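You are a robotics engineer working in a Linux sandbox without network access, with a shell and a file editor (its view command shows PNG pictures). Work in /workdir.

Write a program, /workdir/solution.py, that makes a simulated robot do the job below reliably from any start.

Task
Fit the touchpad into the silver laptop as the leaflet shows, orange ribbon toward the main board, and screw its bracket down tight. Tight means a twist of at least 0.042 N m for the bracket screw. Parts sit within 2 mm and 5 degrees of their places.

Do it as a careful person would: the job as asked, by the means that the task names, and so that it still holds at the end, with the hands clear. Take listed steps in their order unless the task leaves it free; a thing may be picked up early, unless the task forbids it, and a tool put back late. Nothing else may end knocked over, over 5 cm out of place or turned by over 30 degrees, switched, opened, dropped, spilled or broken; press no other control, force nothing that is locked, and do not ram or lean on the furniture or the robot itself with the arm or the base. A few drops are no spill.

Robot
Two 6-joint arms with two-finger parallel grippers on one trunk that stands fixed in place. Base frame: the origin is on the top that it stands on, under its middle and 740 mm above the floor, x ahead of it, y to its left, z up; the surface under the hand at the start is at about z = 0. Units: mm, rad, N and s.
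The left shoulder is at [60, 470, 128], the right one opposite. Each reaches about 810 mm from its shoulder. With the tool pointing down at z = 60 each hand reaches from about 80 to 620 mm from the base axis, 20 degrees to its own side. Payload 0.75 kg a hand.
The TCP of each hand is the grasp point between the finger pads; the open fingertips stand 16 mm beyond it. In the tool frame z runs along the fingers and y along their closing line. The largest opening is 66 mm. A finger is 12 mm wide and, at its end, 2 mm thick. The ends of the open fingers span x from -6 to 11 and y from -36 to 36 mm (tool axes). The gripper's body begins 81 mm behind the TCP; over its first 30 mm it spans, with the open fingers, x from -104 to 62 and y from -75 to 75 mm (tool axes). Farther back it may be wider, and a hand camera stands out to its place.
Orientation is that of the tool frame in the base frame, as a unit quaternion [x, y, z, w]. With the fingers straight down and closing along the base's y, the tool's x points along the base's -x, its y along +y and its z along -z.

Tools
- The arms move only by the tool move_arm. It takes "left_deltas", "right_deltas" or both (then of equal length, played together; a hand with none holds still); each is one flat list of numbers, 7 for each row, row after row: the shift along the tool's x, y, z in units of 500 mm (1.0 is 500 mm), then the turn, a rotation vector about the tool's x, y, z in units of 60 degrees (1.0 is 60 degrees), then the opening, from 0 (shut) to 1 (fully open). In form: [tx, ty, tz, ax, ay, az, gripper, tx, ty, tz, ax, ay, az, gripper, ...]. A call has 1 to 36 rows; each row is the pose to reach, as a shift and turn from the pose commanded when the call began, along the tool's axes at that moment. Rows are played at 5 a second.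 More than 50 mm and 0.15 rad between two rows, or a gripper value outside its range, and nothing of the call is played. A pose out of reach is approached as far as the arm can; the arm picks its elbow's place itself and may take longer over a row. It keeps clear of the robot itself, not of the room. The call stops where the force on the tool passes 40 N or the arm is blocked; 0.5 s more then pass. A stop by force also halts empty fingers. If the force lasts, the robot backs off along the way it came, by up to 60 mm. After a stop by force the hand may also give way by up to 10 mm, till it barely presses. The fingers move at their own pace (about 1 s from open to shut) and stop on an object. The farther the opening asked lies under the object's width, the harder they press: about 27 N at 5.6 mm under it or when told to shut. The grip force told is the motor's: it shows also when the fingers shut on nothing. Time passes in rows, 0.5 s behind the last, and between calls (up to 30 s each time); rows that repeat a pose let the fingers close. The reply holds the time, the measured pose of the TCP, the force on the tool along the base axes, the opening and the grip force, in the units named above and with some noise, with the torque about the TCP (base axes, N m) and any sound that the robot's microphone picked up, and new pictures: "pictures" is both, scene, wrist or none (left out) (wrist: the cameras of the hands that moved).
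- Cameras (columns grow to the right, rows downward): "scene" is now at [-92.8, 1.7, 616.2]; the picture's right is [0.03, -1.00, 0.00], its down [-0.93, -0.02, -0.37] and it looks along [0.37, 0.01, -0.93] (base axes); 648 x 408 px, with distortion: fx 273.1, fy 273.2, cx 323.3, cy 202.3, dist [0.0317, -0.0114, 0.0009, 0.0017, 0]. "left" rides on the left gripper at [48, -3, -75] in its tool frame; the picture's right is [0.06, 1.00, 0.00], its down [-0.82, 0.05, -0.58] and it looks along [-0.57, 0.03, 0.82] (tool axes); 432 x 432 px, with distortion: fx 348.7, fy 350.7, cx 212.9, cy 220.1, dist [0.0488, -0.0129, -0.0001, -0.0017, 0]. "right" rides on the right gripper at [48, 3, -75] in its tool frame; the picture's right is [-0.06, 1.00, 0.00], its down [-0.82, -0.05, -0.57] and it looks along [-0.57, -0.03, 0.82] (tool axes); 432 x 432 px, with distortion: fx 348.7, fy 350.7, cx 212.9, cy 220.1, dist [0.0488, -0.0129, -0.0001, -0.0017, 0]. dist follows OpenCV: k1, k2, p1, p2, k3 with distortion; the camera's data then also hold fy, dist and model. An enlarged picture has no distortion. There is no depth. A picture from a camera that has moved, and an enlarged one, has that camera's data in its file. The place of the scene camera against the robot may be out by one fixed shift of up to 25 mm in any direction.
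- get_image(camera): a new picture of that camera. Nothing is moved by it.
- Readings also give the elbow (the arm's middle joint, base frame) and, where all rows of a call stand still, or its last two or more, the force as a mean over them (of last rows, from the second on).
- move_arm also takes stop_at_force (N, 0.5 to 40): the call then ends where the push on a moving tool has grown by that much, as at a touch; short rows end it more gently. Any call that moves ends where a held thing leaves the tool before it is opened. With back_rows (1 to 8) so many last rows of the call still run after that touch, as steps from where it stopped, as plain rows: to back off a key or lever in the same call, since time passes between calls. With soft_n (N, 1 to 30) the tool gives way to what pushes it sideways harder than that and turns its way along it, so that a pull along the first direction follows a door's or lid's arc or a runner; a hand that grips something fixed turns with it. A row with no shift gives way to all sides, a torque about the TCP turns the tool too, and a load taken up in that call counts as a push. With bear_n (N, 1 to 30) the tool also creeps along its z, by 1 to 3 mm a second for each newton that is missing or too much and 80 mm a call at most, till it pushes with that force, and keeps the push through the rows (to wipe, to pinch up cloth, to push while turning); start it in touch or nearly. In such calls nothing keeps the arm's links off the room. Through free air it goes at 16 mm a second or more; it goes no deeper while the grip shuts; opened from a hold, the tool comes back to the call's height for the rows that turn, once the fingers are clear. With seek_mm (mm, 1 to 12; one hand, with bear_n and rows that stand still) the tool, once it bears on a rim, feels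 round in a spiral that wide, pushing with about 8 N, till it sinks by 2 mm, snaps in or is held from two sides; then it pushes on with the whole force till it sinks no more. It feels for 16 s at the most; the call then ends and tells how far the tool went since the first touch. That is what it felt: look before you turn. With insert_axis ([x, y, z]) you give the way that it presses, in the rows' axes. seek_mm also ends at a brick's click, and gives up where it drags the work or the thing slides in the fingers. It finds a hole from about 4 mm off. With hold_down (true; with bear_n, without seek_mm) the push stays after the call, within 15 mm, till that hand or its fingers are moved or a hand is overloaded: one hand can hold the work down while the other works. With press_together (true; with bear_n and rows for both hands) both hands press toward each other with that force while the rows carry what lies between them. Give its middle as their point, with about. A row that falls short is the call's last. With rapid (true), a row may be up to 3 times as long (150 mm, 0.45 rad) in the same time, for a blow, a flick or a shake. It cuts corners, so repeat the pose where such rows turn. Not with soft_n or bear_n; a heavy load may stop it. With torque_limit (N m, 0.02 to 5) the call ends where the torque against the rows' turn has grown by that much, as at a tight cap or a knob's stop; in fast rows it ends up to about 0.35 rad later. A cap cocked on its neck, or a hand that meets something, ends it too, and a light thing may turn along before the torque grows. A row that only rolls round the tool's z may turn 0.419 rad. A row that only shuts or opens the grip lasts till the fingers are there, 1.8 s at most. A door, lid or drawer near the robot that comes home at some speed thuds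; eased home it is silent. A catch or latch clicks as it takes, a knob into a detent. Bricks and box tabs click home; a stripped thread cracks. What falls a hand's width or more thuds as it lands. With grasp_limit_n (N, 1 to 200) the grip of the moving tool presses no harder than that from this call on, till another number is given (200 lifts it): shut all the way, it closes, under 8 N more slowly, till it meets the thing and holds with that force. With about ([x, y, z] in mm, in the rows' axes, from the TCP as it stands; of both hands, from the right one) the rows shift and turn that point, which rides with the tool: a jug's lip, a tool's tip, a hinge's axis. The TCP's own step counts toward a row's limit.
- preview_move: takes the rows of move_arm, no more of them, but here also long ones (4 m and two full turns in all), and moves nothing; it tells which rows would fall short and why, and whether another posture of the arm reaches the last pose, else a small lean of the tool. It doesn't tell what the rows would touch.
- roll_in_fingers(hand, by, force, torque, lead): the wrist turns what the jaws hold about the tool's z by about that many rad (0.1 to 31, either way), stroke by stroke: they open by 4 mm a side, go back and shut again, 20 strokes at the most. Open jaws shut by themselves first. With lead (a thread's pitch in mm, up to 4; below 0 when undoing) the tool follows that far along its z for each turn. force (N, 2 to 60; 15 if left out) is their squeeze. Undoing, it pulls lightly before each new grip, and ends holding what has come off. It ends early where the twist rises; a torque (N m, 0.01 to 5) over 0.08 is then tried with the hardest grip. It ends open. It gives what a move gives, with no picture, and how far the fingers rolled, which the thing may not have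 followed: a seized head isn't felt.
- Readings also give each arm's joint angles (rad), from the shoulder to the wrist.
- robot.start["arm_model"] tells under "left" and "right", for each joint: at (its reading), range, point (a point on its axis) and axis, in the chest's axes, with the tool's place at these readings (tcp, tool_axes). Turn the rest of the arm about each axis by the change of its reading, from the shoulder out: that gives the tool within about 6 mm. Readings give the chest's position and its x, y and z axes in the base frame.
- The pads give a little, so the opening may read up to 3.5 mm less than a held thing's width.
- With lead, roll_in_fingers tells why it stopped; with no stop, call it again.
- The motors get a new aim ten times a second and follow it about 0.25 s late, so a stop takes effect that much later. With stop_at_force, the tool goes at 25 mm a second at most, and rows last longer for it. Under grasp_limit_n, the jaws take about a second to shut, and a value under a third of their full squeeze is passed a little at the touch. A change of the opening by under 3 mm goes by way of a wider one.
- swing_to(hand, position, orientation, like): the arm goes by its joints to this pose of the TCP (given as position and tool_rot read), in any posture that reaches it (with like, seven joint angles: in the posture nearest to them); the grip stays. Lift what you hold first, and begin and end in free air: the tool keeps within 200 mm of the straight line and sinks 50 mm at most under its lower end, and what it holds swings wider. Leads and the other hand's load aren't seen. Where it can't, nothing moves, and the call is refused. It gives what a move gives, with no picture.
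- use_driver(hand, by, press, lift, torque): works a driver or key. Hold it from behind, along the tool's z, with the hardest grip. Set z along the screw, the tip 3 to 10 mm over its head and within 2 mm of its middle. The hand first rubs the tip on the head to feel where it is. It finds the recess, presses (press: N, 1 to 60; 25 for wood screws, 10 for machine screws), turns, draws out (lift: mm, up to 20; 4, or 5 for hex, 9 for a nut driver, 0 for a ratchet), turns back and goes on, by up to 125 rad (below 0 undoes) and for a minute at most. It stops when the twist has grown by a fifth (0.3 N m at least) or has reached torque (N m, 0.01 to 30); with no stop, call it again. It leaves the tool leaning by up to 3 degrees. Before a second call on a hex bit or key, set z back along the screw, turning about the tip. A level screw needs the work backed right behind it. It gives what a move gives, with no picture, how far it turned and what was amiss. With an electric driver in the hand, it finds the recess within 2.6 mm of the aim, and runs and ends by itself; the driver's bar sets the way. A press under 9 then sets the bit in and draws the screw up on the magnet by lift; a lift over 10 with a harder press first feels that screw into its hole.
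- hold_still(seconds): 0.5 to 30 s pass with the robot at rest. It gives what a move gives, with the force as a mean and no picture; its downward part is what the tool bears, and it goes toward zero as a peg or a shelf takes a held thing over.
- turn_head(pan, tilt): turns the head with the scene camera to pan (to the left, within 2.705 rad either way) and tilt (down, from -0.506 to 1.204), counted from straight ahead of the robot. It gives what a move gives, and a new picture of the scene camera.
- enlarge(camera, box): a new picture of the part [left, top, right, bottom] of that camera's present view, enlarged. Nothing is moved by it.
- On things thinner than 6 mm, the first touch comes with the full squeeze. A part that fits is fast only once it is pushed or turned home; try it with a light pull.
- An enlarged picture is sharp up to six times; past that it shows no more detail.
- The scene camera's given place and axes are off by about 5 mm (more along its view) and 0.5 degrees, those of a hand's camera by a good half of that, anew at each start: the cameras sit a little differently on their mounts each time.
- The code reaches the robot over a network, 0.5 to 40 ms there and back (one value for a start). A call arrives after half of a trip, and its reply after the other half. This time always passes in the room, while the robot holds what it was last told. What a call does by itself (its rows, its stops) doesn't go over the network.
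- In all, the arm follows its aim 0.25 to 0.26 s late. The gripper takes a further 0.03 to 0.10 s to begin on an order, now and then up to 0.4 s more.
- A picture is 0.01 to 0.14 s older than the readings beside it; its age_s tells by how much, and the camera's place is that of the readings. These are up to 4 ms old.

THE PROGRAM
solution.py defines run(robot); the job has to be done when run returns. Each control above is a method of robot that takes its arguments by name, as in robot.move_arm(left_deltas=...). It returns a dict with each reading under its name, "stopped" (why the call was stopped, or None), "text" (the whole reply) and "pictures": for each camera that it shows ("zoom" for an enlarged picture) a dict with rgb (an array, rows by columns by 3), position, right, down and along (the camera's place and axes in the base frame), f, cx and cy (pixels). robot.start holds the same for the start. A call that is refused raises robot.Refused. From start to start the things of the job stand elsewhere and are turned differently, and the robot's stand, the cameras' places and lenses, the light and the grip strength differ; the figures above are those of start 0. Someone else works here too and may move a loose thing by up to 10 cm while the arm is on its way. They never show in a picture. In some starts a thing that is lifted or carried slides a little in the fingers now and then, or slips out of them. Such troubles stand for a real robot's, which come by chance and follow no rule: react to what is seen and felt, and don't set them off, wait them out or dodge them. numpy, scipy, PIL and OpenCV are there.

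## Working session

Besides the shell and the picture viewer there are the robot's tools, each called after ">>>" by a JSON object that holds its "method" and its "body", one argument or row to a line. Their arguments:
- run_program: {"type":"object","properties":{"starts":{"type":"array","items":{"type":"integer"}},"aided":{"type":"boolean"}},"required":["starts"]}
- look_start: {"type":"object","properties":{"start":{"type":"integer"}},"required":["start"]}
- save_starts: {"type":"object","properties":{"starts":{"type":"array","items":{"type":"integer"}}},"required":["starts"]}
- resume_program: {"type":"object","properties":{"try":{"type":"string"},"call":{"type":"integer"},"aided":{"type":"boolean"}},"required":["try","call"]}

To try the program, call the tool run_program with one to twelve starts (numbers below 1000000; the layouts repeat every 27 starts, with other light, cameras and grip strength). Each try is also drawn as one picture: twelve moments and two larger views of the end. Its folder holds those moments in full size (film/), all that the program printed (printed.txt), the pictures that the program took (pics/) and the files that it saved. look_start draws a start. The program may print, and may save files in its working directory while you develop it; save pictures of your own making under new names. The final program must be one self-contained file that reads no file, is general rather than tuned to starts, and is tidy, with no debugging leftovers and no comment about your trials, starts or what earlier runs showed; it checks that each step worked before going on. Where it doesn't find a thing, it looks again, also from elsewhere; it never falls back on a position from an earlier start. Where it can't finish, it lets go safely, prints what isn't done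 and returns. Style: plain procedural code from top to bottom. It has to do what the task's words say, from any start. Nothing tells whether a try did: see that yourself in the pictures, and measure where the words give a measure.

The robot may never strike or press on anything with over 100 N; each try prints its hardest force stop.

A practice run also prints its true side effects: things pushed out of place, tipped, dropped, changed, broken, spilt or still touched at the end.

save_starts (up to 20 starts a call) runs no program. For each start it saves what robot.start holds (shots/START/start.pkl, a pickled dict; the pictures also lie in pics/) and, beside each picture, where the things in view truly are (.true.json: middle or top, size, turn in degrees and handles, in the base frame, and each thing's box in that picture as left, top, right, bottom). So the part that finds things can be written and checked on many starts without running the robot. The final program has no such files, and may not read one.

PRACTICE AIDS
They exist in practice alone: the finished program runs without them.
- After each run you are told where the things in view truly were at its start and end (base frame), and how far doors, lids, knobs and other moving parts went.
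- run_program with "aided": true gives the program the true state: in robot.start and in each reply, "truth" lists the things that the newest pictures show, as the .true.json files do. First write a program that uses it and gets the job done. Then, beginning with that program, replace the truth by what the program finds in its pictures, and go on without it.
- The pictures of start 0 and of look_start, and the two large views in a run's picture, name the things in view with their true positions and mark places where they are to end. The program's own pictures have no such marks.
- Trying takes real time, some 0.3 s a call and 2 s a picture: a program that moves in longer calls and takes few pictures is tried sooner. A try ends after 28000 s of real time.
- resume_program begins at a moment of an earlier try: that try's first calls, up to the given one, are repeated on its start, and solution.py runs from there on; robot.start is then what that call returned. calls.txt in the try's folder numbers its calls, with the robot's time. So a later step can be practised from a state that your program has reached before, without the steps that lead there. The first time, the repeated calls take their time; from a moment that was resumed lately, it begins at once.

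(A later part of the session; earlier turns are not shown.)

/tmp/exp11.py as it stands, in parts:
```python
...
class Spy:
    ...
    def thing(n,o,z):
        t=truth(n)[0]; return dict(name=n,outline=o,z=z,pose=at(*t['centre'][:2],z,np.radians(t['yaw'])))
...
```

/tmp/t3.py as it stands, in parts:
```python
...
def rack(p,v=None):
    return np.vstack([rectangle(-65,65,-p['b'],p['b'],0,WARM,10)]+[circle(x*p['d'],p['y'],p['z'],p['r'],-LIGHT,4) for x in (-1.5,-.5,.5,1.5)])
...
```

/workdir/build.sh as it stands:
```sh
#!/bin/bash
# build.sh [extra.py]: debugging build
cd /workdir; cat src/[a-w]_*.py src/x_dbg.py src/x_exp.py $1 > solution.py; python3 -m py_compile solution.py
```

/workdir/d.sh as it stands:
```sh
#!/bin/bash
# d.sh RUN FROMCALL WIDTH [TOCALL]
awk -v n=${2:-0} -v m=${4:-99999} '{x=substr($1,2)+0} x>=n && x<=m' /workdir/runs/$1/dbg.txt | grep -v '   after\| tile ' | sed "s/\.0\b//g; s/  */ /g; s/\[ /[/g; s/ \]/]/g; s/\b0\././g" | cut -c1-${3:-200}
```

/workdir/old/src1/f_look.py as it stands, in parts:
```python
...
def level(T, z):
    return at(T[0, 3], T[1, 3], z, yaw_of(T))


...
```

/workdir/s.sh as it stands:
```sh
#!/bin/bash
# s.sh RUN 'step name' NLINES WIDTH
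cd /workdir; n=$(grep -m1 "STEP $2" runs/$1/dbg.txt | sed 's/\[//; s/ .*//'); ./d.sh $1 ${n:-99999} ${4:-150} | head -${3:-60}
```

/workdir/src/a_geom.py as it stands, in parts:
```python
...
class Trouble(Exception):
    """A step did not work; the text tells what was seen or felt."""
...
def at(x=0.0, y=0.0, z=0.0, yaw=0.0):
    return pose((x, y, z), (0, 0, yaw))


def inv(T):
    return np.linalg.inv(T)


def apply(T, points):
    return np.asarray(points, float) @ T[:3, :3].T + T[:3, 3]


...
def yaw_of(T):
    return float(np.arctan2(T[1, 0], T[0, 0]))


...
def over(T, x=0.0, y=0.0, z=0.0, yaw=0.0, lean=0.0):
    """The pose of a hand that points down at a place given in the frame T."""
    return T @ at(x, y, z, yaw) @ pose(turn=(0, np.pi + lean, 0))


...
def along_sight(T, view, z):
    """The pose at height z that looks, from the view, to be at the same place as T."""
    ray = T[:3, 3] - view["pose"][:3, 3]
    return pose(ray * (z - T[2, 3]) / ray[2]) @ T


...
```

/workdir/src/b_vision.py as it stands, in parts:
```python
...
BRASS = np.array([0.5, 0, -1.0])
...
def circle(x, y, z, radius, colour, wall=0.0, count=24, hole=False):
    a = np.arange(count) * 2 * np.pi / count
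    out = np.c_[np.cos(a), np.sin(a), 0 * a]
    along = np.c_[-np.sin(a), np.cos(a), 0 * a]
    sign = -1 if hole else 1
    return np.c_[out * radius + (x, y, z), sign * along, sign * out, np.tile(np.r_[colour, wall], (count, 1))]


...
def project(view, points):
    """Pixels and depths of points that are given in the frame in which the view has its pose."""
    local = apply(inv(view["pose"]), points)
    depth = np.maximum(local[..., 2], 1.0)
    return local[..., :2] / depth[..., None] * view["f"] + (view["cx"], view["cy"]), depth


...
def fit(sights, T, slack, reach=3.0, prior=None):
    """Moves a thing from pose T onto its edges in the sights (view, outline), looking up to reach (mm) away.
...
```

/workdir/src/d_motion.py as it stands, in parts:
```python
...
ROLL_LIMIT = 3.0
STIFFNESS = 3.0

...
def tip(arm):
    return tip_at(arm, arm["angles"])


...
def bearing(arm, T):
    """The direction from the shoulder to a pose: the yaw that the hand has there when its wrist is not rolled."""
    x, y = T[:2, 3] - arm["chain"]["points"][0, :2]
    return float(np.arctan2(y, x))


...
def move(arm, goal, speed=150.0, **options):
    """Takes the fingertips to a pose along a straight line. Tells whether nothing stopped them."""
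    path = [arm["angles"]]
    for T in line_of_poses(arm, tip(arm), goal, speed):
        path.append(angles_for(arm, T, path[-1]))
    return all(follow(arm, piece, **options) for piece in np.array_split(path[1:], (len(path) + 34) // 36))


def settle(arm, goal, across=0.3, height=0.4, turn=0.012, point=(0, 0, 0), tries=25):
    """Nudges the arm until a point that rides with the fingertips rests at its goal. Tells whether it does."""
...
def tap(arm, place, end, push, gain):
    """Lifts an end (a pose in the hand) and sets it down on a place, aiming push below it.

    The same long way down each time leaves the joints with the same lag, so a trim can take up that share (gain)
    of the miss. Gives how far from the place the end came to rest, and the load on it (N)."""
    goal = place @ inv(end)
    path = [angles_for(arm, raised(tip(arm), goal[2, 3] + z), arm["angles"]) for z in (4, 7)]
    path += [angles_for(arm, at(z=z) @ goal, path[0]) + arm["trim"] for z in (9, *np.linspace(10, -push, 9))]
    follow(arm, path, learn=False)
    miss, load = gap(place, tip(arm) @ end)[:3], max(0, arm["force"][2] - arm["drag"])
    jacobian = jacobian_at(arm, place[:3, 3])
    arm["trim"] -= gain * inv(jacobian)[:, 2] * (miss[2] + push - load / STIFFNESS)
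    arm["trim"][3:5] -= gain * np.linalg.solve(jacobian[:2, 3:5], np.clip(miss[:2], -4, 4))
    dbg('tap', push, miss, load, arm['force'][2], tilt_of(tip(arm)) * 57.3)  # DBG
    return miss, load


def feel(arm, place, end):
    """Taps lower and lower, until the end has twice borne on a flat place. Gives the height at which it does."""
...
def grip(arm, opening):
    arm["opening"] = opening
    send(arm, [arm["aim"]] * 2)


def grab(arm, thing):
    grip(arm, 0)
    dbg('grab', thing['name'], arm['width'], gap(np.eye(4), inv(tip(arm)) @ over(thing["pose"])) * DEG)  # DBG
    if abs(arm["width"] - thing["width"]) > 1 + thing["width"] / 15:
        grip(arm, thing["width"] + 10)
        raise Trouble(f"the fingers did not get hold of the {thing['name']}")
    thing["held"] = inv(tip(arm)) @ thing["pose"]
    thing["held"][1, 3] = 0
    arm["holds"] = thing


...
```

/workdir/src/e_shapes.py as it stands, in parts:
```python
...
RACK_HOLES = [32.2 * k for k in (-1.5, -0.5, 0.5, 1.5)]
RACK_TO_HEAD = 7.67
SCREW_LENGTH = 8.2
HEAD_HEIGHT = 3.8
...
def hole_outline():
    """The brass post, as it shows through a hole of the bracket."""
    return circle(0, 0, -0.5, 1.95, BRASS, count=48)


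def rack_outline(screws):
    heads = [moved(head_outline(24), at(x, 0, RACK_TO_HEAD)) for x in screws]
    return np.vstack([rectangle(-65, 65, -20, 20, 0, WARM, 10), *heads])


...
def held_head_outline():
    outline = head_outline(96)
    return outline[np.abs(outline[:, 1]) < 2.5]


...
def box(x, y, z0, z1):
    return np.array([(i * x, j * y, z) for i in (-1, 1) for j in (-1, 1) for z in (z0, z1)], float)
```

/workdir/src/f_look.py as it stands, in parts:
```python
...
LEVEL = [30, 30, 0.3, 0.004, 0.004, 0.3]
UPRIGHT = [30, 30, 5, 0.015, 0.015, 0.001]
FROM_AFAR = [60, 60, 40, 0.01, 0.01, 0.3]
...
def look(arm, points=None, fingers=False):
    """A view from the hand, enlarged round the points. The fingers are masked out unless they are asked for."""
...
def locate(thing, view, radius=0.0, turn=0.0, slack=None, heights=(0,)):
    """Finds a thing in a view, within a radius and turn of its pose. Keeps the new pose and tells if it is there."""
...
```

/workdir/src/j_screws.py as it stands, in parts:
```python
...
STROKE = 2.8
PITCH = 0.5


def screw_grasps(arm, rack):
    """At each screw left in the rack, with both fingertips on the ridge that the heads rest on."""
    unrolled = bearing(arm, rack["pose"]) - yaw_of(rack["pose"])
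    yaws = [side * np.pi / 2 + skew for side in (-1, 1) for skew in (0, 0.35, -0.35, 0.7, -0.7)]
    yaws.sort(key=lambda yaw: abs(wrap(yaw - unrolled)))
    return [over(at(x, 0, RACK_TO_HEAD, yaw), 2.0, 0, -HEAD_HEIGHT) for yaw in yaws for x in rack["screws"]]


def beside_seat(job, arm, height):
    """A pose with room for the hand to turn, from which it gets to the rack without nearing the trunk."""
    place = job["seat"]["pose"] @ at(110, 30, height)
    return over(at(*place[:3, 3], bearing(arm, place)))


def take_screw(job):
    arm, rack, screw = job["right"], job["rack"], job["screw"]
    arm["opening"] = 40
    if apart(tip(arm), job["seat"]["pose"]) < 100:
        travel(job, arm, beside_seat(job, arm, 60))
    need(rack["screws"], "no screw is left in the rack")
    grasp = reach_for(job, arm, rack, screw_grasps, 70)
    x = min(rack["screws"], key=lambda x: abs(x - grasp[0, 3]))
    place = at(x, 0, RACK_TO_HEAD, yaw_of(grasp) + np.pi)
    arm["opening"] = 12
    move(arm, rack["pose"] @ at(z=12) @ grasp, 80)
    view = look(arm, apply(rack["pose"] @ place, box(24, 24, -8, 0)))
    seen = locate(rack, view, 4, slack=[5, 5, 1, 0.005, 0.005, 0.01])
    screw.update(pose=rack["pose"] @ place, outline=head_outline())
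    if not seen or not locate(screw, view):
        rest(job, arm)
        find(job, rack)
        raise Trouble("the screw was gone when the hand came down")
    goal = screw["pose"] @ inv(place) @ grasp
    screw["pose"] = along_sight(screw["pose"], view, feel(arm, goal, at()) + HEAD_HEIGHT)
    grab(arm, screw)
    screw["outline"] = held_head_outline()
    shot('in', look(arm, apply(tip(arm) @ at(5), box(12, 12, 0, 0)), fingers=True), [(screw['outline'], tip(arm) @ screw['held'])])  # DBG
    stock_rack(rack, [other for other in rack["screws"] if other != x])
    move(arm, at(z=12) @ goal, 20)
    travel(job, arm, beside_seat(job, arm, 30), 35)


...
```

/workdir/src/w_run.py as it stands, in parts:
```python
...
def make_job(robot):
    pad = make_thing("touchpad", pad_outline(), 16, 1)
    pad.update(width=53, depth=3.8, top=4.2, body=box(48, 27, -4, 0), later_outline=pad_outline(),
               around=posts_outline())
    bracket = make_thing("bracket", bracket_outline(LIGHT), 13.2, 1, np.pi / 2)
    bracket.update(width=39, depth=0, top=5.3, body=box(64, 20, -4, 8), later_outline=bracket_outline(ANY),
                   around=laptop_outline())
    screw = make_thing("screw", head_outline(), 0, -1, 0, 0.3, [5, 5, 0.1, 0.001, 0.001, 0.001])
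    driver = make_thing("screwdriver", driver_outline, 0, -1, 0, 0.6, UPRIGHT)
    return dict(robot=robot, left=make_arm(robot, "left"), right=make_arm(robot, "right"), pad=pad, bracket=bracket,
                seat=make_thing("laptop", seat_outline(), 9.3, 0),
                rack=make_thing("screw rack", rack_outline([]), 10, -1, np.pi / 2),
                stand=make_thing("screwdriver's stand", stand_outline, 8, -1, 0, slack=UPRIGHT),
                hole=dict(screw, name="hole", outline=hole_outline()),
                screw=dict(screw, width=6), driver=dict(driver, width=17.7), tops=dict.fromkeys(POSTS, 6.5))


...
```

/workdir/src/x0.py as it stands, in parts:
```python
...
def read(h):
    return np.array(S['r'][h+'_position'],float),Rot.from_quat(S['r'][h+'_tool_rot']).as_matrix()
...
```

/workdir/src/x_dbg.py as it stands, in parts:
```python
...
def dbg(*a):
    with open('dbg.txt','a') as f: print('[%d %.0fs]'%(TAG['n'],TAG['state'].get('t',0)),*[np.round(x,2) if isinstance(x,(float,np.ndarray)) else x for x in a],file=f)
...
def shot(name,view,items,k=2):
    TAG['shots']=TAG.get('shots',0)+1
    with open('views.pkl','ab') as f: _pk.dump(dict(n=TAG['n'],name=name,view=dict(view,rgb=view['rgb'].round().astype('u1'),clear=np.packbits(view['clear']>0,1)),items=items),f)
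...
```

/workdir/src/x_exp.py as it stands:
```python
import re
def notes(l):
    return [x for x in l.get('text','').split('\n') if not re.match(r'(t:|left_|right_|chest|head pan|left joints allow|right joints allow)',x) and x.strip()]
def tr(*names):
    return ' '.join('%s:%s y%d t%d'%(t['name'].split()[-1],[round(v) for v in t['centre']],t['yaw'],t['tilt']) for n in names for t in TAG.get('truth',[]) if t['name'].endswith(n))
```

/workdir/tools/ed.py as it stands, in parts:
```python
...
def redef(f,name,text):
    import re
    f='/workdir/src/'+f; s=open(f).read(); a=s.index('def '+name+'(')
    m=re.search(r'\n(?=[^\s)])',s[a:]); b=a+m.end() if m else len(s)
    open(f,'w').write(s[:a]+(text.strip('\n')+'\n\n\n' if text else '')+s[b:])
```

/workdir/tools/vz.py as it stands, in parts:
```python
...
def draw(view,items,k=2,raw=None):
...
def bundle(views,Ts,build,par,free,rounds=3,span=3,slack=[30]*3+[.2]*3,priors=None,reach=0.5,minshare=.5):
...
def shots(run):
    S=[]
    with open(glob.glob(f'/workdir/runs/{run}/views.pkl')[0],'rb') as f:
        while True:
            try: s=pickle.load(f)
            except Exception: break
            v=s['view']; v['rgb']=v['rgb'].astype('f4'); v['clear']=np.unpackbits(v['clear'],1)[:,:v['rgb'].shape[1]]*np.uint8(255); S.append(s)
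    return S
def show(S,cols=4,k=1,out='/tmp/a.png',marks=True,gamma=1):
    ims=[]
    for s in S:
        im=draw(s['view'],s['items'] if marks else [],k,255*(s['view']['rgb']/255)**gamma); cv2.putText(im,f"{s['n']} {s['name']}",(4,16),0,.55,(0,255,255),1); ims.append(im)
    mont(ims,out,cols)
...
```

>>> {"method": "run_program", "body": {
  "starts": [0,12],
  "aided": true
}}

```text
start 0: the program ran to its end; ended at 136 s after 137 calls; force stops 0; side effects: tp screw is still touched; picture: runs/032_start0/film.png
truly, at the start (base frame, mm): green touchpad middle [277.0, 342.0, 14.0], turned -103.0 degrees; touchpad bracket middle [190.0, 367.0, 16.0], turned -108.0 degrees; leaflet middle [497.0, 49.0, 133.0], turned -97.0 degrees; small screwdriver middle [325.0, -286.0, 76.0], turned -85.0 degrees; silver laptop middle [208.0, 30.0, 10.0], turned -90.0 degrees; screwdriver stand middle [324.0, -285.0, 23.0], turned -85.0 degrees; parts board middle [234.0, 354.0, 6.0], turned -106.0 degrees; duct tape middle [530.0, -390.0, 24.0], turned -90.0 degrees; screw rack middle [14.0, -237.0, 7.0], turned -77.0 degrees; mug middle [520.0, 430.0, 48.0], turned 60.0 degrees
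truly, at the end (base frame, mm): green touchpad middle [139.0, 30.0, 11.0], turned -90.0 degrees; touchpad bracket middle [139.0, 30.0, 18.0], turned -90.0 degrees; bracket screw middle [125.0, 89.0, 35.0], turned 104.0 degrees; silver laptop middle [208.0, 30.0, 10.0], turned -90.0 degrees; parts board middle [234.0, 354.0, 6.0], turned -106.0 degrees; mug middle [520.0, 430.0, 48.0], turned 60.0 degrees; screw rack middle [14.0, -236.0, 7.0], turned -77.0 degrees; leaflet middle [497.0, 49.0, 133.0], turned -97.0 degrees; screwdriver stand middle [324.0, -285.0, 23.0], turned -85.0 degrees; small screwdriver middle [325.0, -286.0, 76.0], turned -85.0 degrees
Stopped, because the screw was not seen in the fingers. Not done: set screw 1, set screw 2, set screw 3, set screw 4, run down screw 1, run down screw 2, run down screw 3, run down screw 4, tighten screw 1, tighten screw 2, tighten screw 3, tighten screw 4, put the screwdriver back, take the hand clear.

start 12: the program ran to its end; ended at 127 s after 125 calls; force stops 0; side effects: tp screw is still touched; picture: runs/032_start12/film.png
truly, at the start (base frame, mm): green touchpad middle [304.0, 349.0, 14.0], turned -111.0 degrees; touchpad bracket middle [222.0, 386.0, 16.0], turned -116.0 degrees; leaflet middle [466.0, -65.0, 133.0], turned -88.0 degrees; small screwdriver middle [213.0, -288.0, 76.0], turned -100.0 degrees; silver laptop middle [208.0, 30.0, 10.0], turned -90.0 degrees; screwdriver stand middle [212.0, -287.0, 23.0], turned -100.0 degrees; parts board middle [263.0, 368.0, 6.0], turned -114.0 degrees; screw rack middle [100.0, -294.0, 7.0], turned -113.0 degrees; mug middle [520.0, 430.0, 48.0], turned 60.0 degrees; duct tape middle [530.0, -390.0, 24.0], turned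 -90.0 degrees
truly, at the end (base frame, mm): green touchpad middle [139.0, 29.0, 11.0], turned -90.0 degrees; touchpad bracket middle [139.0, 30.0, 18.0], turned -90.0 degrees; bracket screw middle [124.0, 88.0, 32.0], turned 16.0 degrees; silver laptop middle [208.0, 30.0, 10.0], turned -90.0 degrees; parts board middle [263.0, 368.0, 6.0], turned -114.0 degrees; mug middle [520.0, 430.0, 48.0], turned 60.0 degrees; leaflet middle [466.0, -65.0, 133.0], turned -88.0 degrees; screw rack middle [101.0, -293.0, 7.0], turned -114.0 degrees; screwdriver stand middle [212.0, -287.0, 23.0], turned -100.0 degrees; small screwdriver middle [213.0, -288.0, 76.0], turned -100.0 degrees
truly, parts that move: flat brown box left side turns from 90 (shut) to 0 (open) degrees: 0 at the start, 0 to 0 on the way, 0 at the end
Stopped, because the bracket's hole was not seen. Not done: set screw 1, set screw 2, set screw 3, set screw 4, run down screw 1, run down screw 2, run down screw 3, run down screw 4, tighten screw 1, tighten screw 2, tighten screw 3, tighten screw 4, put the screwdriver back, take the hand clear.
```

```bash
cd /workdir; ./s.sh 032_start0 'set screw 1' 70 | grep -v 'locate screw rack'
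```

```text
[117 106s] locate laptop .67 .89 [-.15 .72 -.41 -.04 -.14 .06] @ [131.3 38.6 8.89]
[117 106s] STEP set screw 1 191
[119 108s] grasp screw rack [-2.23 -181.58 13.87] .75 0
[123 112s] locate screw 1 .86 [.03 .17 . . . -.] @ [-4.81 -181.4 15.51]
[124 115s] tap -4.5 [-.01 -.75 4.62] 0 3.5 2.17
[125 118s] tap .5 [-.45 .31 .43] 6.5 10 2.2
[126 121s] tap 1.07 [-.28 -.08 .41] 8 11.5 2.31
[127 122s] grab screw 5.9 [2.6 2.05 -3.98 .15 .09 -.04]
[134 136s] locate screw 1 .78 [-.17 -.35 . . . -.] @ [117.29 97.13 38.11]
[134 136s] held [2.21 -. -3.98]
[134 136s] locate hole .78 .5 [1. -.78 .01 -. . -.] @ [118.21 95.06 14.61]
[134 136s] TROUBLE set screw 1 the bracket's hole was not seen
[135 136s] locate screw 1 .74 [-. -.01 . . . -.] @ [117.22 97.17 38.03]
[135 136s] held [2.2 -. -3.98]
[135 136s] locate hole .78 .56 [.47 -.65 .02 -. . -.] @ [117.67 95.18 14.62]
[135 136s] TROUBLE set screw 1 the bracket's hole was not seen
[136 136s] locate screw 1 .78 [. .01 . . . -.] @ [117.23 97.27 38.03]
[136 136s] held [2.21 -. -3.98]
[136 136s] locate hole .78 .54 [.47 -.59 .01 -. . .] @ [117.67 95.24 14.61]
[136 136s] TROUBLE set screw 1 the bracket's hole was not seen
[137 136s] locate screw 1 .44 [.11 .24 -. -. -. .] @ [117.35 97.52 38.13]
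[137 136s] TROUBLE set screw 1 the screw was not seen in the fingers
```

```bash
cd /workdir; ./s.sh 032_start0 'set screw 1' 5 | tail -2;  ./s.sh 032_start12 'set screw 1' 16 | tail -14; python3 - <<E
from tools.vz import *
S=[]
for r in ('032_start0','032_start12'):
    A=shots(r); S+=[[s for s in A if s['name']==n][k] for n,k in (('screw rack',-2),('screw rack',-1),('in',0),('hole',0))]
show(S,4,1,gamma=.7)
ims=[]
for s in S[3::4]:
    im=draw(s['view'],s['items'],5); c=(project(s['view'],s['items'][0][1][:3,3])[0]*5).astype(int); ims.append(im[c[1]-216:c[1]+216,c[0]-216:c[0]+216])
a=cv2.imread('/tmp/a.png'); cv2.imwrite('/tmp/a.png',np.hstack([a,np.vstack(ims)]))
E
```

```text
[121 110s] locate screw rack .46 1 [-2.06 .62 -1.56 -.54 1.74 .16] @ [5.77 -229.55 8.44]
[123 112s] locate screw rack .2 .71 [.51 .97 -.57 .02 .26 .01] @ [6.28 -228.58 7.88]
[105 96s] grasp screw rack [137.8 -241.35 13.87] -.64 0
[108 99s] locate screw rack .42 .98 [1.1 2.81 -2.82 .03 -1.5 -.05] @ [120.46 -284.59 7.18]
[110 101s] locate screw rack .18 .82 [-.84 .58 .16 .14 -.07 -.15] @ [119.62 -284.01 7.34]
[110 101s] locate screw 1 .78 [-.04 .48 .01 -. -. -.] @ [138.85 -239.36 15.68]
[111 104s] tap -4.5 [.65 -2.02 5.33] 0 3.8 1.78
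[112 107s] tap .5 [.28 1.68 1.62] 17.2 21 1.68
[113 110s] tap -.12 [-.6 -.7 2.04] 0 3.6 1.51
[114 113s] tap -.54 [-.08 .68 1.69] 2.6 6.4 1.54
[115 114s] grab screw 6.1 [3.87 -.72 -3.71 -.22 .2 -.31]
[122 127s] locate screw 1 .81 [-.83 -1.57 .01 . . -.] @ [143.84 95.94 36.44]
[122 127s] held [2.1 .01 -3.71]
[122 127s] locate hole .78 .44 [.34 -1.23 .01 -. . -.] @ [143.15 96.36 14.61]
[122 127s] TROUBLE set screw 1 the bracket's hole was not seen
[123 127s] locate screw 1 .81 [-. . .01 . . -.] @ [143.84 95.94 36.45]
```

View /tmp/a.png

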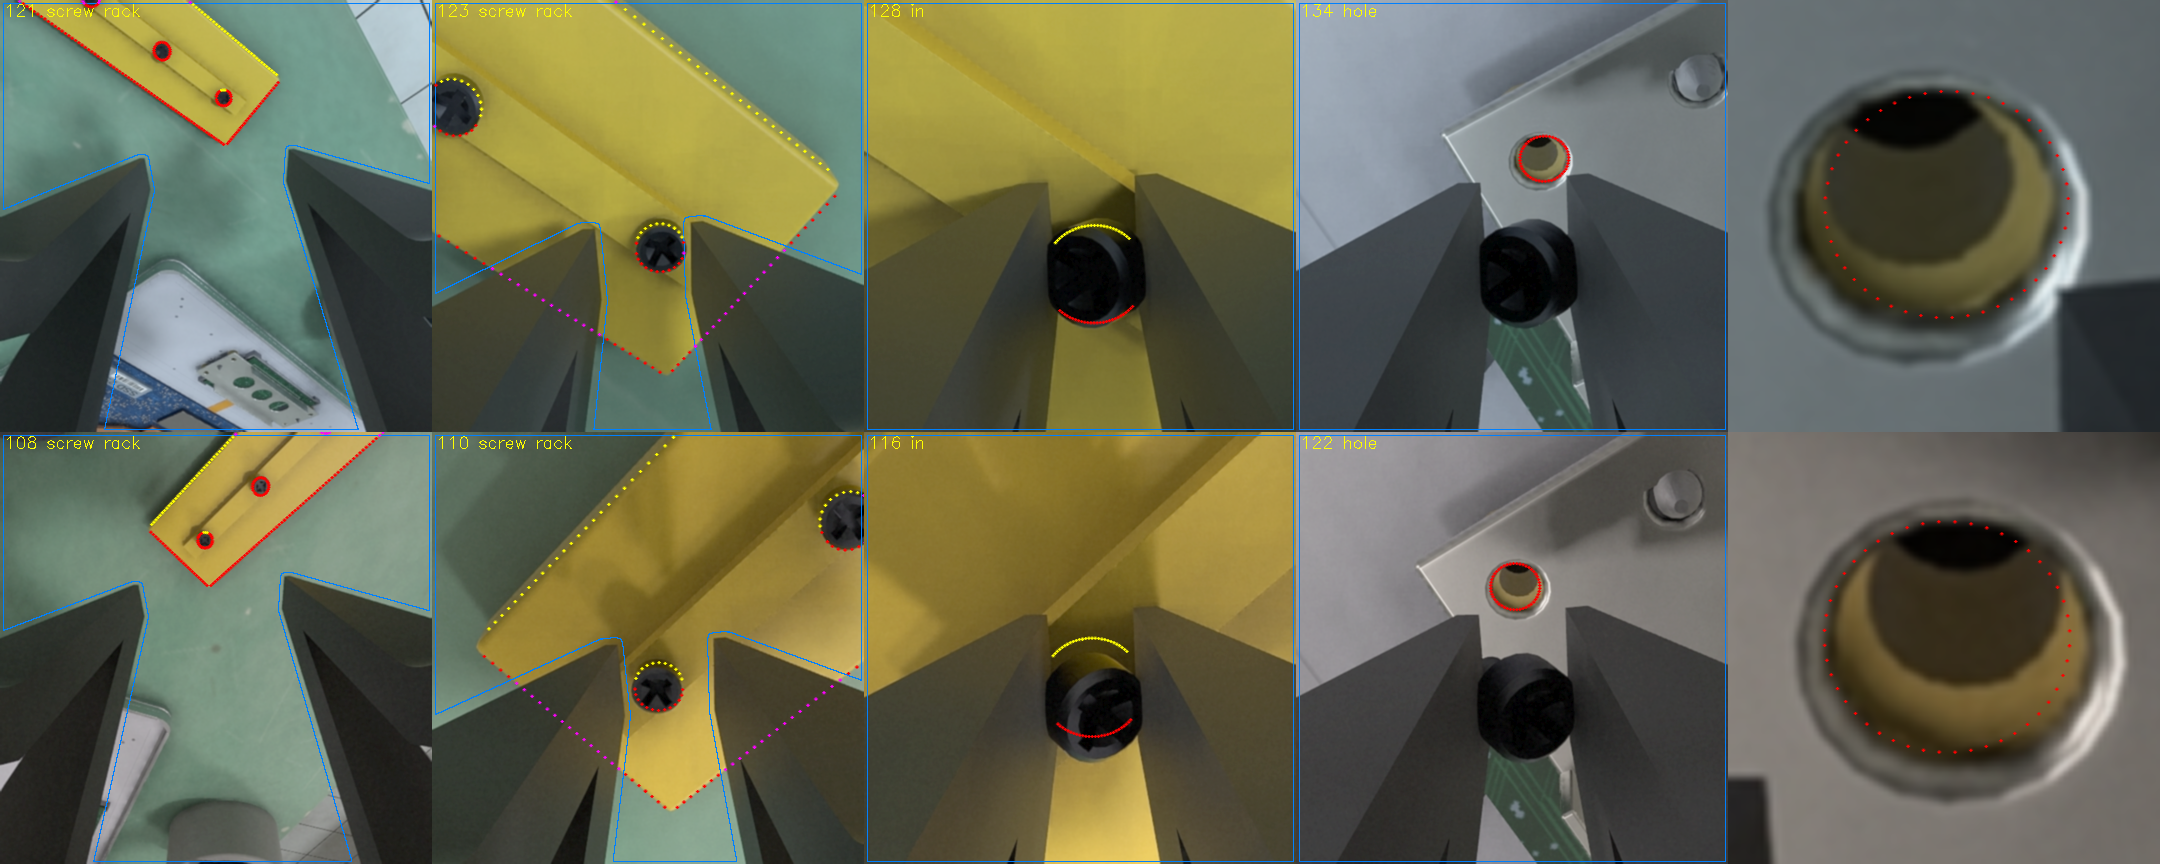

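```bash
cd /workdir; python3 - <<E
from tools.vz import *
S=[s for r in ('031_start0','031_start12','032_start0','032_start12') for s in shots(r) if s['name']=='hole' and not(r=='031_start0' and s['n']>170)]
print(len(S))
def build(p,v):
    o=circle(0,0,-.4,p['r'],BRASS,count=48); e=apply(inv(v['T']),v['pose'][:3,3]); far=o[:,:2]@e[:2]<0
    o[far,2]-=p['w']; return o
V=[dict(s['view'],T=s['items'][0][1]) for s in S]; Ts=[v['T'] for v in V]
p=bundle(V,Ts,build,dict(r=2.12,w=.4),['r','w'],4,1.5,[5,5,.1,.001,.001,.001],list(Ts),.5,.3)
for w in (0,.5,.8):
  for r in (2.05,2.1,2.15):
    o=circle(0,0,-.4,r,-BRASS,w,48,True); R=[]
    for v,T in zip(V,Ts):
        h=dict(name='h',outline=o,pose=T@at(1,1),turn=0,cell=.3,slack=[5,5,.1,.001,.001,.001]); locate(h,v,6); R.append(fit([(v,o)],h['pose'],h['slack'],.6)[1])
    print(w,r,np.round(R,2))
E
```

```text
13
mad px 0.357 r=2.21(0.00) w=0.43(0.02)
0 2.05 [0.67 0.56 0.71 0.77 0.77 0.77 0.67 0.75 0.71 0.73 0.73 0.77 0.83]
0 2.1 [0.81 0.46 0.69 0.69 0.67 0.69 0.85 0.77 0.81 0.71 0.73 0.75 0.73]
0 2.15 [0.98 0.85 0.83 0.83 0.81 0.81 0.98 0.92 0.98 0.85 0.85 0.83 0.83]
0.5 2.05 [0.71 0.62 0.79 0.81 0.77 0.79 0.71 0.83 0.73 0.75 0.77 0.77 0.83]
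0.5 2.1 [0.85 0.67 0.75 0.81 0.81 0.75 0.85 0.75 0.81 0.73 0.75 0.85 0.85]
0.5 2.15 [0.92 0.85 0.85 0.88 0.88 0.85 0.92 0.94 0.94 0.9  0.88 0.88 0.88]
0.8 2.05 [0.69 0.83 0.71 0.77 0.79 0.79 0.71 0.79 0.73 0.75 0.77 0.75 0.83]
0.8 2.1 [0.85 0.67 0.73 0.79 0.79 0.75 0.81 0.75 0.75 0.73 0.79 0.85 0.83]
0.8 2.15 [0.92 0.81 0.85 0.9  0.9  0.85 0.92 0.92 0.92 0.9  0.88 0.88 0.88]
```

```bash
cd /workdir; python3 - <<'E'
from tools.ed import *
sub('d_motion.py','STIFFNESS = 3.0','JOINT_STIFFNESS = 1.1e6',
'''    arm["trim"] -= gain * inv(jacobian)[:, 2] * (miss[2] + push - load / STIFFNESS)
''','''    give = load * jacobian[2] @ jacobian[2] / JOINT_STIFFNESS
    arm["trim"] -= gain * inv(jacobian)[:, 2] * (miss[2] + push - give)
''')
sub('e_shapes.py','circle(0, 0, -0.5, 1.95, BRASS, count=48)','circle(0, 0, -0.4, 2.2, -BRASS, 0.5, 48, True)','RACK_TO_HEAD = 7.67','RACK_TO_HEAD = 8.8','WARM, 10), *heads','WARM, 9), *heads')
sub('w_run.py','rack_outline([]), 10, -1, np.pi / 2)','rack_outline([]), 9, -1, np.pi / 2, slack=LYING)')
sub('f_look.py','UPRIGHT = ','LYING = [30, 30, 5, 0.003, 0.003, 0.3]\nUPRIGHT = ')
redef('j_screws.py','screw_grasps','''
def screw_grasps(arm, rack):
    """At each screw left in the rack, the least rolled wrist first."""
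    return [at(x, 0, RACK_TO_HEAD, bearing(arm, rack["pose"] @ at(x)) - yaw_of(rack["pose"]) + turn) @ PINCH
            for turn in (0, 0.4, -0.4, 0.8, -0.8, 1.2, -1.2, 1.6, -1.6, 2.2, -2.2, 2.8, -2.8) for x in rack["screws"]]


def pinch(arm, screw):
    """Grips a screw by the whole height of its head, and evenly from both sides, since it tips over otherwise."""
    goal = screw["pose"] @ PINCH
    arm["opening"] = 12
    tap(arm, goal, at(), -1.5, 0)
    for _ in range(8):
        settle(arm, goal, 0.45, 0.2, 0.02, tries=15)
        grip(arm, 0)
        miss = apply(inv(goal), tip(arm)[:3, 3])
        dbg('pinch', arm['width'], miss)  # DBG
        shot('in', look(arm, apply(tip(arm) @ at(5), box(12, 12, 0, 0)), fingers=True), [(held_head_outline(), screw['pose'])])  # DBG
        if abs(arm["width"] - screw["width"]) < 0.6 and (np.abs(miss) < (1.5, 0.6, 0.35)).all():
            return grab(arm, screw)
        grip(arm, 10)
    grip(arm, 16)
    raise Trouble("the fingers did not get hold of the screw")
''')
sub('j_screws.py','PITCH = 0.5\n','PITCH = 0.5\nPINCH = over(at(), 2.0, 0, 0.35 - HEAD_HEIGHT)\n',
'''    goal = screw["pose"] @ inv(place) @ grasp
    screw["pose"] = along_sight(screw["pose"], view, feel(arm, goal, at()) + HEAD_HEIGHT)
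    grab(arm, screw)
''','''    ridge = rack["pose"] @ at(-15 * np.sign(x), 0, -HEAD_HEIGHT) @ place
    arm["opening"] = 3
    top = feel(arm, over(level(ridge, ridge[2, 3])), at(3.5)) + HEAD_HEIGHT
    screw["pose"] = level(along_sight(screw["pose"], view, top), top)
    pinch(arm, screw)
''','''    arm["opening"] = 12
    move(arm, rack''','''    arm["opening"] = 16
    move(arm, rack''',
'''    screw["outline"] = held_head_outline()
    shot('in', look(arm, apply(tip(arm) @ at(5), box(12, 12, 0, 0)), fingers=True), [(screw['outline'], tip(arm) @ screw['held'])])  # DBG
''','''    screw["outline"] = held_head_outline()
''')
E
./build.sh
```

```text
(no output)
```

>>> {"method": "run_program", "body": {
  "starts": [0,12],
  "aided": true
}}

```text
start 0: the program crashed; ended at 118 s after 120 calls; force stops 0; side effects: tp screw is still touched; picture: runs/033_start0/film.png
truly, at the start (base frame, mm): green touchpad middle [277.0, 342.0, 14.0], turned -103.0 degrees; touchpad bracket middle [190.0, 367.0, 16.0], turned -108.0 degrees; leaflet middle [497.0, 49.0, 133.0], turned -97.0 degrees; small screwdriver middle [325.0, -286.0, 76.0], turned -85.0 degrees; silver laptop middle [208.0, 30.0, 10.0], turned -90.0 degrees; screwdriver stand middle [324.0, -285.0, 23.0], turned -85.0 degrees; parts board middle [234.0, 354.0, 6.0], turned -106.0 degrees; duct tape middle [530.0, -390.0, 24.0], turned -90.0 degrees; screw rack middle [14.0, -237.0, 7.0], turned -77.0 degrees; mug middle [520.0, 430.0, 48.0], turned 60.0 degrees
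truly, at the end (base frame, mm): green touchpad middle [139.0, 30.0, 11.0], turned -90.0 degrees; touchpad bracket middle [139.0, 30.0, 18.0], turned -90.0 degrees; bracket screw middle [3.0, -190.0, 14.0], turned -77.0 degrees; bracket screw middle [10.0, -221.0, 14.0], turned -77.0 degrees; screw rack middle [14.0, -237.0, 7.0], turned -77.0 degrees; parts board middle [234.0, 354.0, 6.0], turned -106.0 degrees; silver laptop middle [208.0, 30.0, 10.0], turned -90.0 degrees; screwdriver stand middle [324.0, -285.0, 23.0], turned -85.0 degrees; small screwdriver middle [325.0, -286.0, 76.0], turned -85.0 degrees; mug middle [520.0, 430.0, 48.0], turned 60.0 degrees; leaflet middle [497.0, 49.0, 133.0], turned -97.0 degrees; blue drive carton middle [250.0, -560.0, 9.0], turned -95.0 degrees
Traceback (most recent call last):
  File "solution.py", line 1291, in run
    step(job, *arguments)
    ~~~~^^^^^^^^^^^^^^^^^
  File "solution.py", line 1103, in start_screw
    take_screw(job)
    ~~~~~~~~~~^^^^^
  File "solution.py", line 1083, in take_screw
    move(arm, at(z=12) @ goal, 20)
                         ^^^^
NameError: name 'goal' is not defined

start 12: the program crashed; ended at 174 s after 190 calls; force stops 0; side effects: tp screw is still touched; picture: runs/033_start12/film.png
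truly, at the start (base frame, mm): green touchpad middle [304.0, 349.0, 14.0], turned -111.0 degrees; touchpad bracket middle [222.0, 386.0, 16.0], turned -116.0 degrees; leaflet middle [466.0, -65.0, 133.0], turned -88.0 degrees; small screwdriver middle [213.0, -288.0, 76.0], turned -100.0 degrees; silver laptop middle [208.0, 30.0, 10.0], turned -90.0 degrees; screwdriver stand middle [212.0, -287.0, 23.0], turned -100.0 degrees; parts board middle [263.0, 368.0, 6.0], turned -114.0 degrees; screw rack middle [100.0, -294.0, 7.0], turned -113.0 degrees; mug middle [520.0, 430.0, 48.0], turned 60.0 degrees; duct tape middle [530.0, -390.0, 24.0], turned -90.0 degrees
truly, at the end (base frame, mm): green touchpad middle [139.0, 30.0, 11.0], turned -90.0 degrees; touchpad bracket middle [139.0, 30.0, 18.0], turned -90.0 degrees; bracket screw middle [120.0, -250.0, 14.0], turned -114.0 degrees; bracket screw middle [107.0, -279.0, 14.0], turned -114.0 degrees; bracket screw middle [94.0, -308.0, 14.0], turned -114.0 degrees; screw rack middle [101.0, -294.0, 7.0], turned -114.0 degrees; screwdriver stand middle [212.0, -287.0, 23.0], turned -100.0 degrees; small screwdriver middle [213.0, -288.0, 76.0], turned -100.0 degrees; parts board middle [263.0, 368.0, 6.0], turned -114.0 degrees; silver laptop middle [208.0, 30.0, 10.0], turned -90.0 degrees; mug middle [520.0, 430.0, 48.0], turned 60.0 degrees; leaflet middle [466.0, -65.0, 133.0], turned -88.0 degrees; flat brown box left side middle [143.0, -696.0, 2.0], turned to 0.0 degrees (shut 90.0, open 0.0); flat brown box left front ear middle [52.0, -696.0, 2.0], turned to -0.0 degrees (shut 90.0, open 0.0); duct tape middle [530.0, -390.0, 24.0], turned -90.0 degrees; flat brown box left back ear middle [232.0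, -696.0, 2.0], turned to 0.0 degrees (shut 90.0, open 0.0)
truly, parts that move: flat brown box left side turns from 90 (shut) to 0 (open) degrees: 0 at the start, 0 to 0 on the way, 0 at the end; flat brown box left front ear turns from 90 (shut) to 0 (open) degrees: -0 at the start, -0 to -0 on the way, -0 at the end; flat brown box left back ear turns from 90 (shut) to 0 (open) degrees: 0 at the start, 0 to 0 on the way, 0 at the end
Traceback (most recent call last):
  File "solution.py", line 1291, in run
    step(job, *arguments)
    ~~~~^^^^^^^^^^^^^^^^^
  File "solution.py", line 1103, in start_screw
    take_screw(job)
    ~~~~~~~~~~^^^^^
  File "solution.py", line 1083, in take_screw
    move(arm, at(z=12) @ goal, 20)
                         ^^^^
NameError: name 'goal' is not defined
```

```bash
cd /workdir; ./s.sh 033_start0 'set screw 1' 70 | grep -v 'locate screw rack'
```

```text
[105 97s] locate laptop .68 .91 [-.49 .76 -.9 .03 -.25 .08] @ [131.19 38.67 8.4]
[105 97s] STEP set screw 1 147
[107 98s] grasp screw rack [-3.93 -181.09 14.35] -.1 0
[112 104s] locate screw 1 .88 [.04 -.02 .01 -. -. -.] @ [-4.65 -181.49 15.84]
[113 107s] tap -4.5 [1.34 -.34 5.22] 0 3.5 .05
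[114 110s] tap .5 [.44 .89 -.31] 5.8 9.3 .27
[115 113s] tap 1.81 [-.26 .39 -.31] 7.9 11.4 .29
[116 116s] tap -1.5 [-.28 .43 .2] 0 3.5 .38
[118 117s] pinch 5.7 [.43 -.19 .04]
[120 118s] grab screw 5.7 [1.45 .26 -3.5 .34 -.07 -.39]
```

```bash
cd /workdir; cat > tools/undef.py <<'E'
import sys,dis,builtins,types
src=open(sys.argv[1]).read(); code=compile(src,sys.argv[1],'exec'); g={}; exec(code,g); used=set()
def walk(c):
    for i in dis.get_instructions(c):
        if i.opname in('LOAD_GLOBAL','LOAD_NAME'):
            used.add(i.argval)
            if i.opname=='LOAD_GLOBAL' and i.argval not in g and not hasattr(builtins,i.argval): print('UNDEFINED',i.argval,'in',c.co_name)
    for k in c.co_consts:
        if isinstance(k,types.CodeType): walk(k)
walk(code)
if len(sys.argv)>2: print('unused:',[k for k in g if k not in used and k not in('run','__builtins__')])
E
sed -i 's/python3 -m py_compile solution.py/python3 tools\/undef.py solution.py/' build.sh; ./build.sh; ./s.sh 033_start12 'set screw 1' 70 | grep -v 'locate screw rack'; python3 - <<E
from tools.vz import *
S=[]
for r in ('033_start0','033_start12'):
    A=shots(r); S+=[s for s in A if s['name']=='in']
show(S[:10],5,1,gamma=.5)
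E
```

```text
UNDEFINED goal in take_screw
[164 143s] locate laptop .66 .91 [.02 .34 -.71 .13 -.03 -.1] @ [157.1 40.1 8.59]
[164 143s] STEP set screw 1 231
[167 146s] grasp screw rack [126.3 -270.51 14.35] .15 0
[172 151s] locate screw 1 .88 [-.03 -.02 .01 -. . -.] @ [124.51 -268.55 17.45]
[173 154s] tap -4.5 [-.45 -.48 4.27] 0 4.1 .17
[174 157s] tap .5 [-.26 -.49 .56] 0 3.8 .05
[175 160s] tap .94 [.78 .97 .07] 4.8 8.9 .17
[176 162s] tap 1.43 [.71 .88 .] 11.7 15.8 .12
[177 165s] tap -1.5 [-.02 -.39 .91] 0 3.2 .1
[182 169s] pinch 6.1 [.48 .01 .44]
[188 174s] pinch 5.8 [-.18 -.16 -.06]
[190 174s] grab screw 5.8 [2.33 .13 -3.27 -.03 -.85 -.03]
```

View /tmp/a.png

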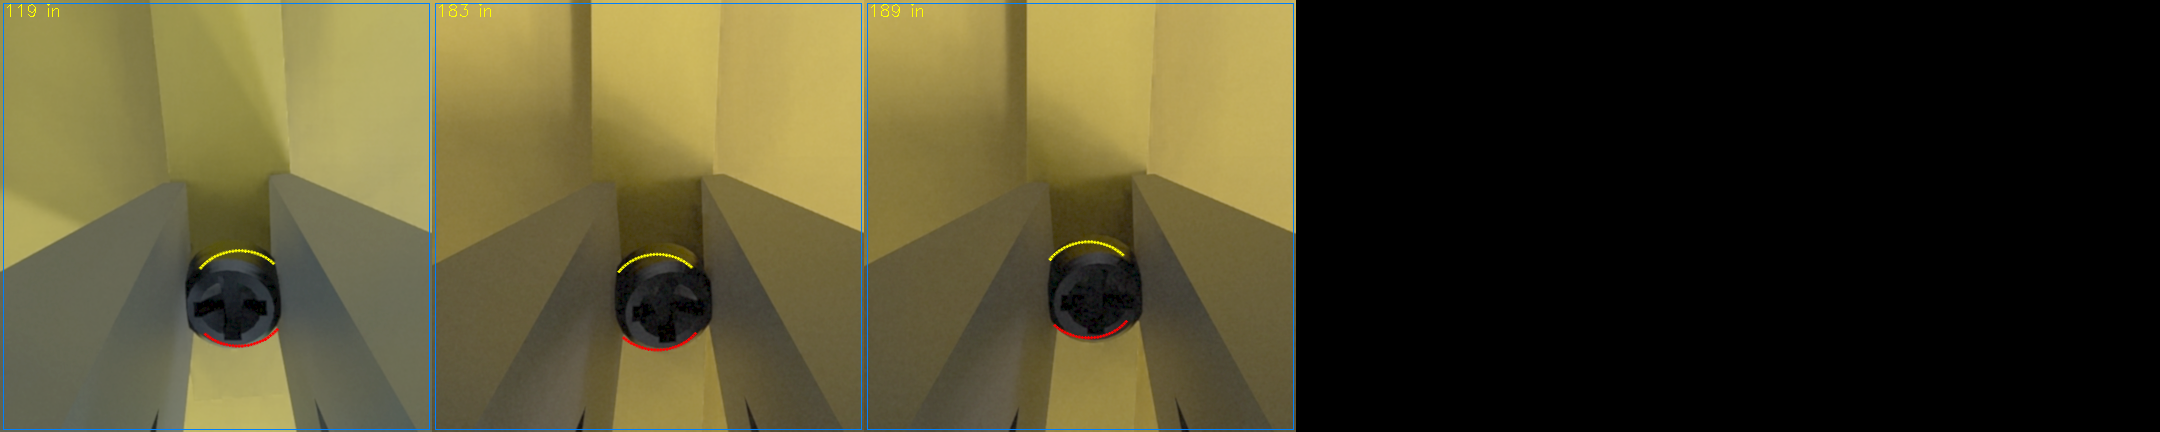

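```bash
cd /workdir; grep 'STEP\|TROUBLE\|STOP\|PLACED' runs/033_start12/dbg.txt | cut -c1-200; python3 - <<'E'
from tools.ed import *
sub('j_screws.py','move(arm, at(z=12) @ goal, 20)','move(arm, at(z=12) @ tip(arm), 20)','return grab(arm, screw)','return hold(arm, screw)','abs(arm["width"] - screw["width"]) < 0.6','abs(arm["width"] - screw["width"]) < 0.45')
sub('w_run.py','width=6)','width=5.6)')
sub('d_motion.py','''    thing["held"] = inv(tip(arm)) @ thing["pose"]
    thing["held"][1, 3] = 0
    arm["holds"] = thing
''','''    hold(arm, thing)
''','def grab(arm, thing):','''def hold(arm, thing):
    thing["held"] = inv(tip(arm)) @ thing["pose"]
    thing["held"][1, 3] = 0
    arm["holds"] = thing


def grab(arm, thing):''')
E
./build.sh
```

```text
[0 0s] STEP find the things 0
[23 13s] STEP measure the left arm 31
[32 23s] STEP fit the touchpad 43
[62 52s] PLACED touchpad [ 0.53 -0.25 -0.2   0.31  0.02  0.05] touchpad:[139, 30, 11] y-90 t0 laptop:[208, 30, 10] y-90 t0
[62 52s] STEP fit the bracket 86
[94 84s] PLACED bracket [ 3.15 -1.22  4.74 12.15 -0.19  0.03] bracket:[137, 27, 22] y-90 t13 laptop:[208, 30, 10] y-90 t0
[94 84s] TROUBLE fit the bracket the bracket does not lie flat in its place
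[118 103s] PLACED bracket [ 3.34 -1.67  4.71 11.66 -0.21  0.13] bracket:[137, 27, 22] y-90 t12 laptop:[208, 30, 10] y-90 t0
[118 103s] TROUBLE fit the bracket the bracket does not lie flat in its place
[146 125s] PLACED bracket [ 0.27 -0.27  0.78 -0.23 -0.    0.12] bracket:[139, 30, 18] y-90 t0 laptop:[208, 30, 10] y-90 t0
[146 125s] STEP measure the right arm 202
[164 143s] STEP set screw 1 231
```

>>> {"method": "run_program", "body": {
  "starts": [0,12],
  "aided": true
}}

```text
start 0: the program ran to its end; ended at 1035 s after 550 calls; force stops 0; side effects: tp driver is still touched; picture: runs/034_start0/film.png
truly, at the start (base frame, mm): green touchpad middle [277.0, 342.0, 14.0], turned -103.0 degrees; touchpad bracket middle [190.0, 367.0, 16.0], turned -108.0 degrees; leaflet middle [497.0, 49.0, 133.0], turned -97.0 degrees; small screwdriver middle [325.0, -286.0, 76.0], turned -85.0 degrees; silver laptop middle [208.0, 30.0, 10.0], turned -90.0 degrees; screwdriver stand middle [324.0, -285.0, 23.0], turned -85.0 degrees; parts board middle [234.0, 354.0, 6.0], turned -106.0 degrees; duct tape middle [530.0, -390.0, 24.0], turned -90.0 degrees; screw rack middle [14.0, -237.0, 7.0], turned -77.0 degrees; mug middle [520.0, 430.0, 48.0], turned 60.0 degrees
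truly, at the end (base frame, mm): green touchpad middle [139.0, 29.0, 11.0], turned -90.0 degrees; touchpad bracket middle [139.0, 29.0, 18.0], turned -90.0 degrees; bracket screw middle [125.0, 87.0, 14.0], turned 41.0 degrees; bracket screw middle [153.0, 87.0, 17.0], turned -172.0 degrees; bracket screw middle [125.0, -29.0, 17.0], turned 83.0 degrees; small screwdriver middle [157.0, 94.0, 95.0], turned -146.0 degrees; silver laptop middle [208.0, 29.0, 10.0], turned -90.0 degrees; parts board middle [234.0, 354.0, 6.0], turned -106.0 degrees; leaflet middle [497.0, 49.0, 133.0], turned -97.0 degrees; mug middle [520.0, 430.0, 48.0], turned 60.0 degrees; screw rack middle [16.0, -236.0, 7.0], turned -77.0 degrees; screwdriver stand middle [324.0, -286.0, 23.0], turned -85.0 degrees
truly, parts that move: flat brown box left front ear turns from 90 (shut) to 0 (open) degrees: -0 at the start, -0 to -0 on the way, -0 at the end; flat brown box left side turns from 90 (shut) to 0 (open) degrees: 0 at the start, 0 to 0 on the way, 0 at the end; flat brown box left lid wing turns from 90 (shut) to 0 (open) degrees: 0 at the start, 0 to 0 on the way, 0 at the end; flat brown box left back ear turns from 90 (shut) to 0 (open) degrees: 0 at the start, 0 to 0 on the way, 0 at the end
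Stopped, because the screwdriver was not seen in the fingers. Not done: run down screw 3, run down screw 4, tighten screw 1, tighten screw 2, tighten screw 3, tighten screw 4, put the screwdriver back, take the hand clear.

start 12: the program ran to its end; ended at 385 s after 338 calls; force stops 0; side effects: none; picture: runs/034_start12/film.png
truly, at the start (base frame, mm): green touchpad middle [304.0, 349.0, 14.0], turned -111.0 degrees; touchpad bracket middle [222.0, 386.0, 16.0], turned -116.0 degrees; leaflet middle [466.0, -65.0, 133.0], turned -88.0 degrees; small screwdriver middle [213.0, -288.0, 76.0], turned -100.0 degrees; silver laptop middle [208.0, 30.0, 10.0], turned -90.0 degrees; screwdriver stand middle [212.0, -287.0, 23.0], turned -100.0 degrees; parts board middle [263.0, 368.0, 6.0], turned -114.0 degrees; screw rack middle [100.0, -294.0, 7.0], turned -113.0 degrees; mug middle [520.0, 430.0, 48.0], turned 60.0 degrees; duct tape middle [530.0, -390.0, 24.0], turned -90.0 degrees
truly, at the end (base frame, mm): green touchpad middle [141.0, 27.0, 11.0], turned -89.0 degrees; touchpad bracket middle [141.0, 27.0, 18.0], turned -89.0 degrees; bracket screw middle [156.0, -31.0, 17.0], turned 92.0 degrees; bracket screw middle [155.0, 85.0, 17.0], turned 92.0 degrees; silver laptop middle [210.0, 28.0, 10.0], turned -89.0 degrees; small screwdriver middle [213.0, -288.0, 76.0], turned -100.0 degrees; screwdriver stand middle [212.0, -287.0, 23.0], turned -100.0 degrees; screw rack middle [100.0, -292.0, 7.0], turned -114.0 degrees; parts board middle [263.0, 368.0, 6.0], turned -114.0 degrees; leaflet middle [466.0, -65.0, 133.0], turned -88.0 degrees; mug middle [520.0, 430.0, 48.0], turned 60.0 degrees
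truly, parts that move: flat brown box left side turns from 90 (shut) to 0 (open) degrees: 0 at the start, 0 to 0 on the way, 0 at the end; flat brown box left front ear turns from 90 (shut) to 0 (open) degrees: -0 at the start, -0 to -0 on the way, -0 at the end; flat brown box left back ear turns from 90 (shut) to 0 (open) degrees: 0 at the start, 0 to 0 on the way, 0 at the end
Stopped, because the screw rack lies where the arm can't take it. Not done: set screw 4, run down screw 1, run down screw 2, run down screw 3, run down screw 4, tighten screw 1, tighten screw 2, tighten screw 3, tighten screw 4, put the screwdriver back, take the hand clear.
```

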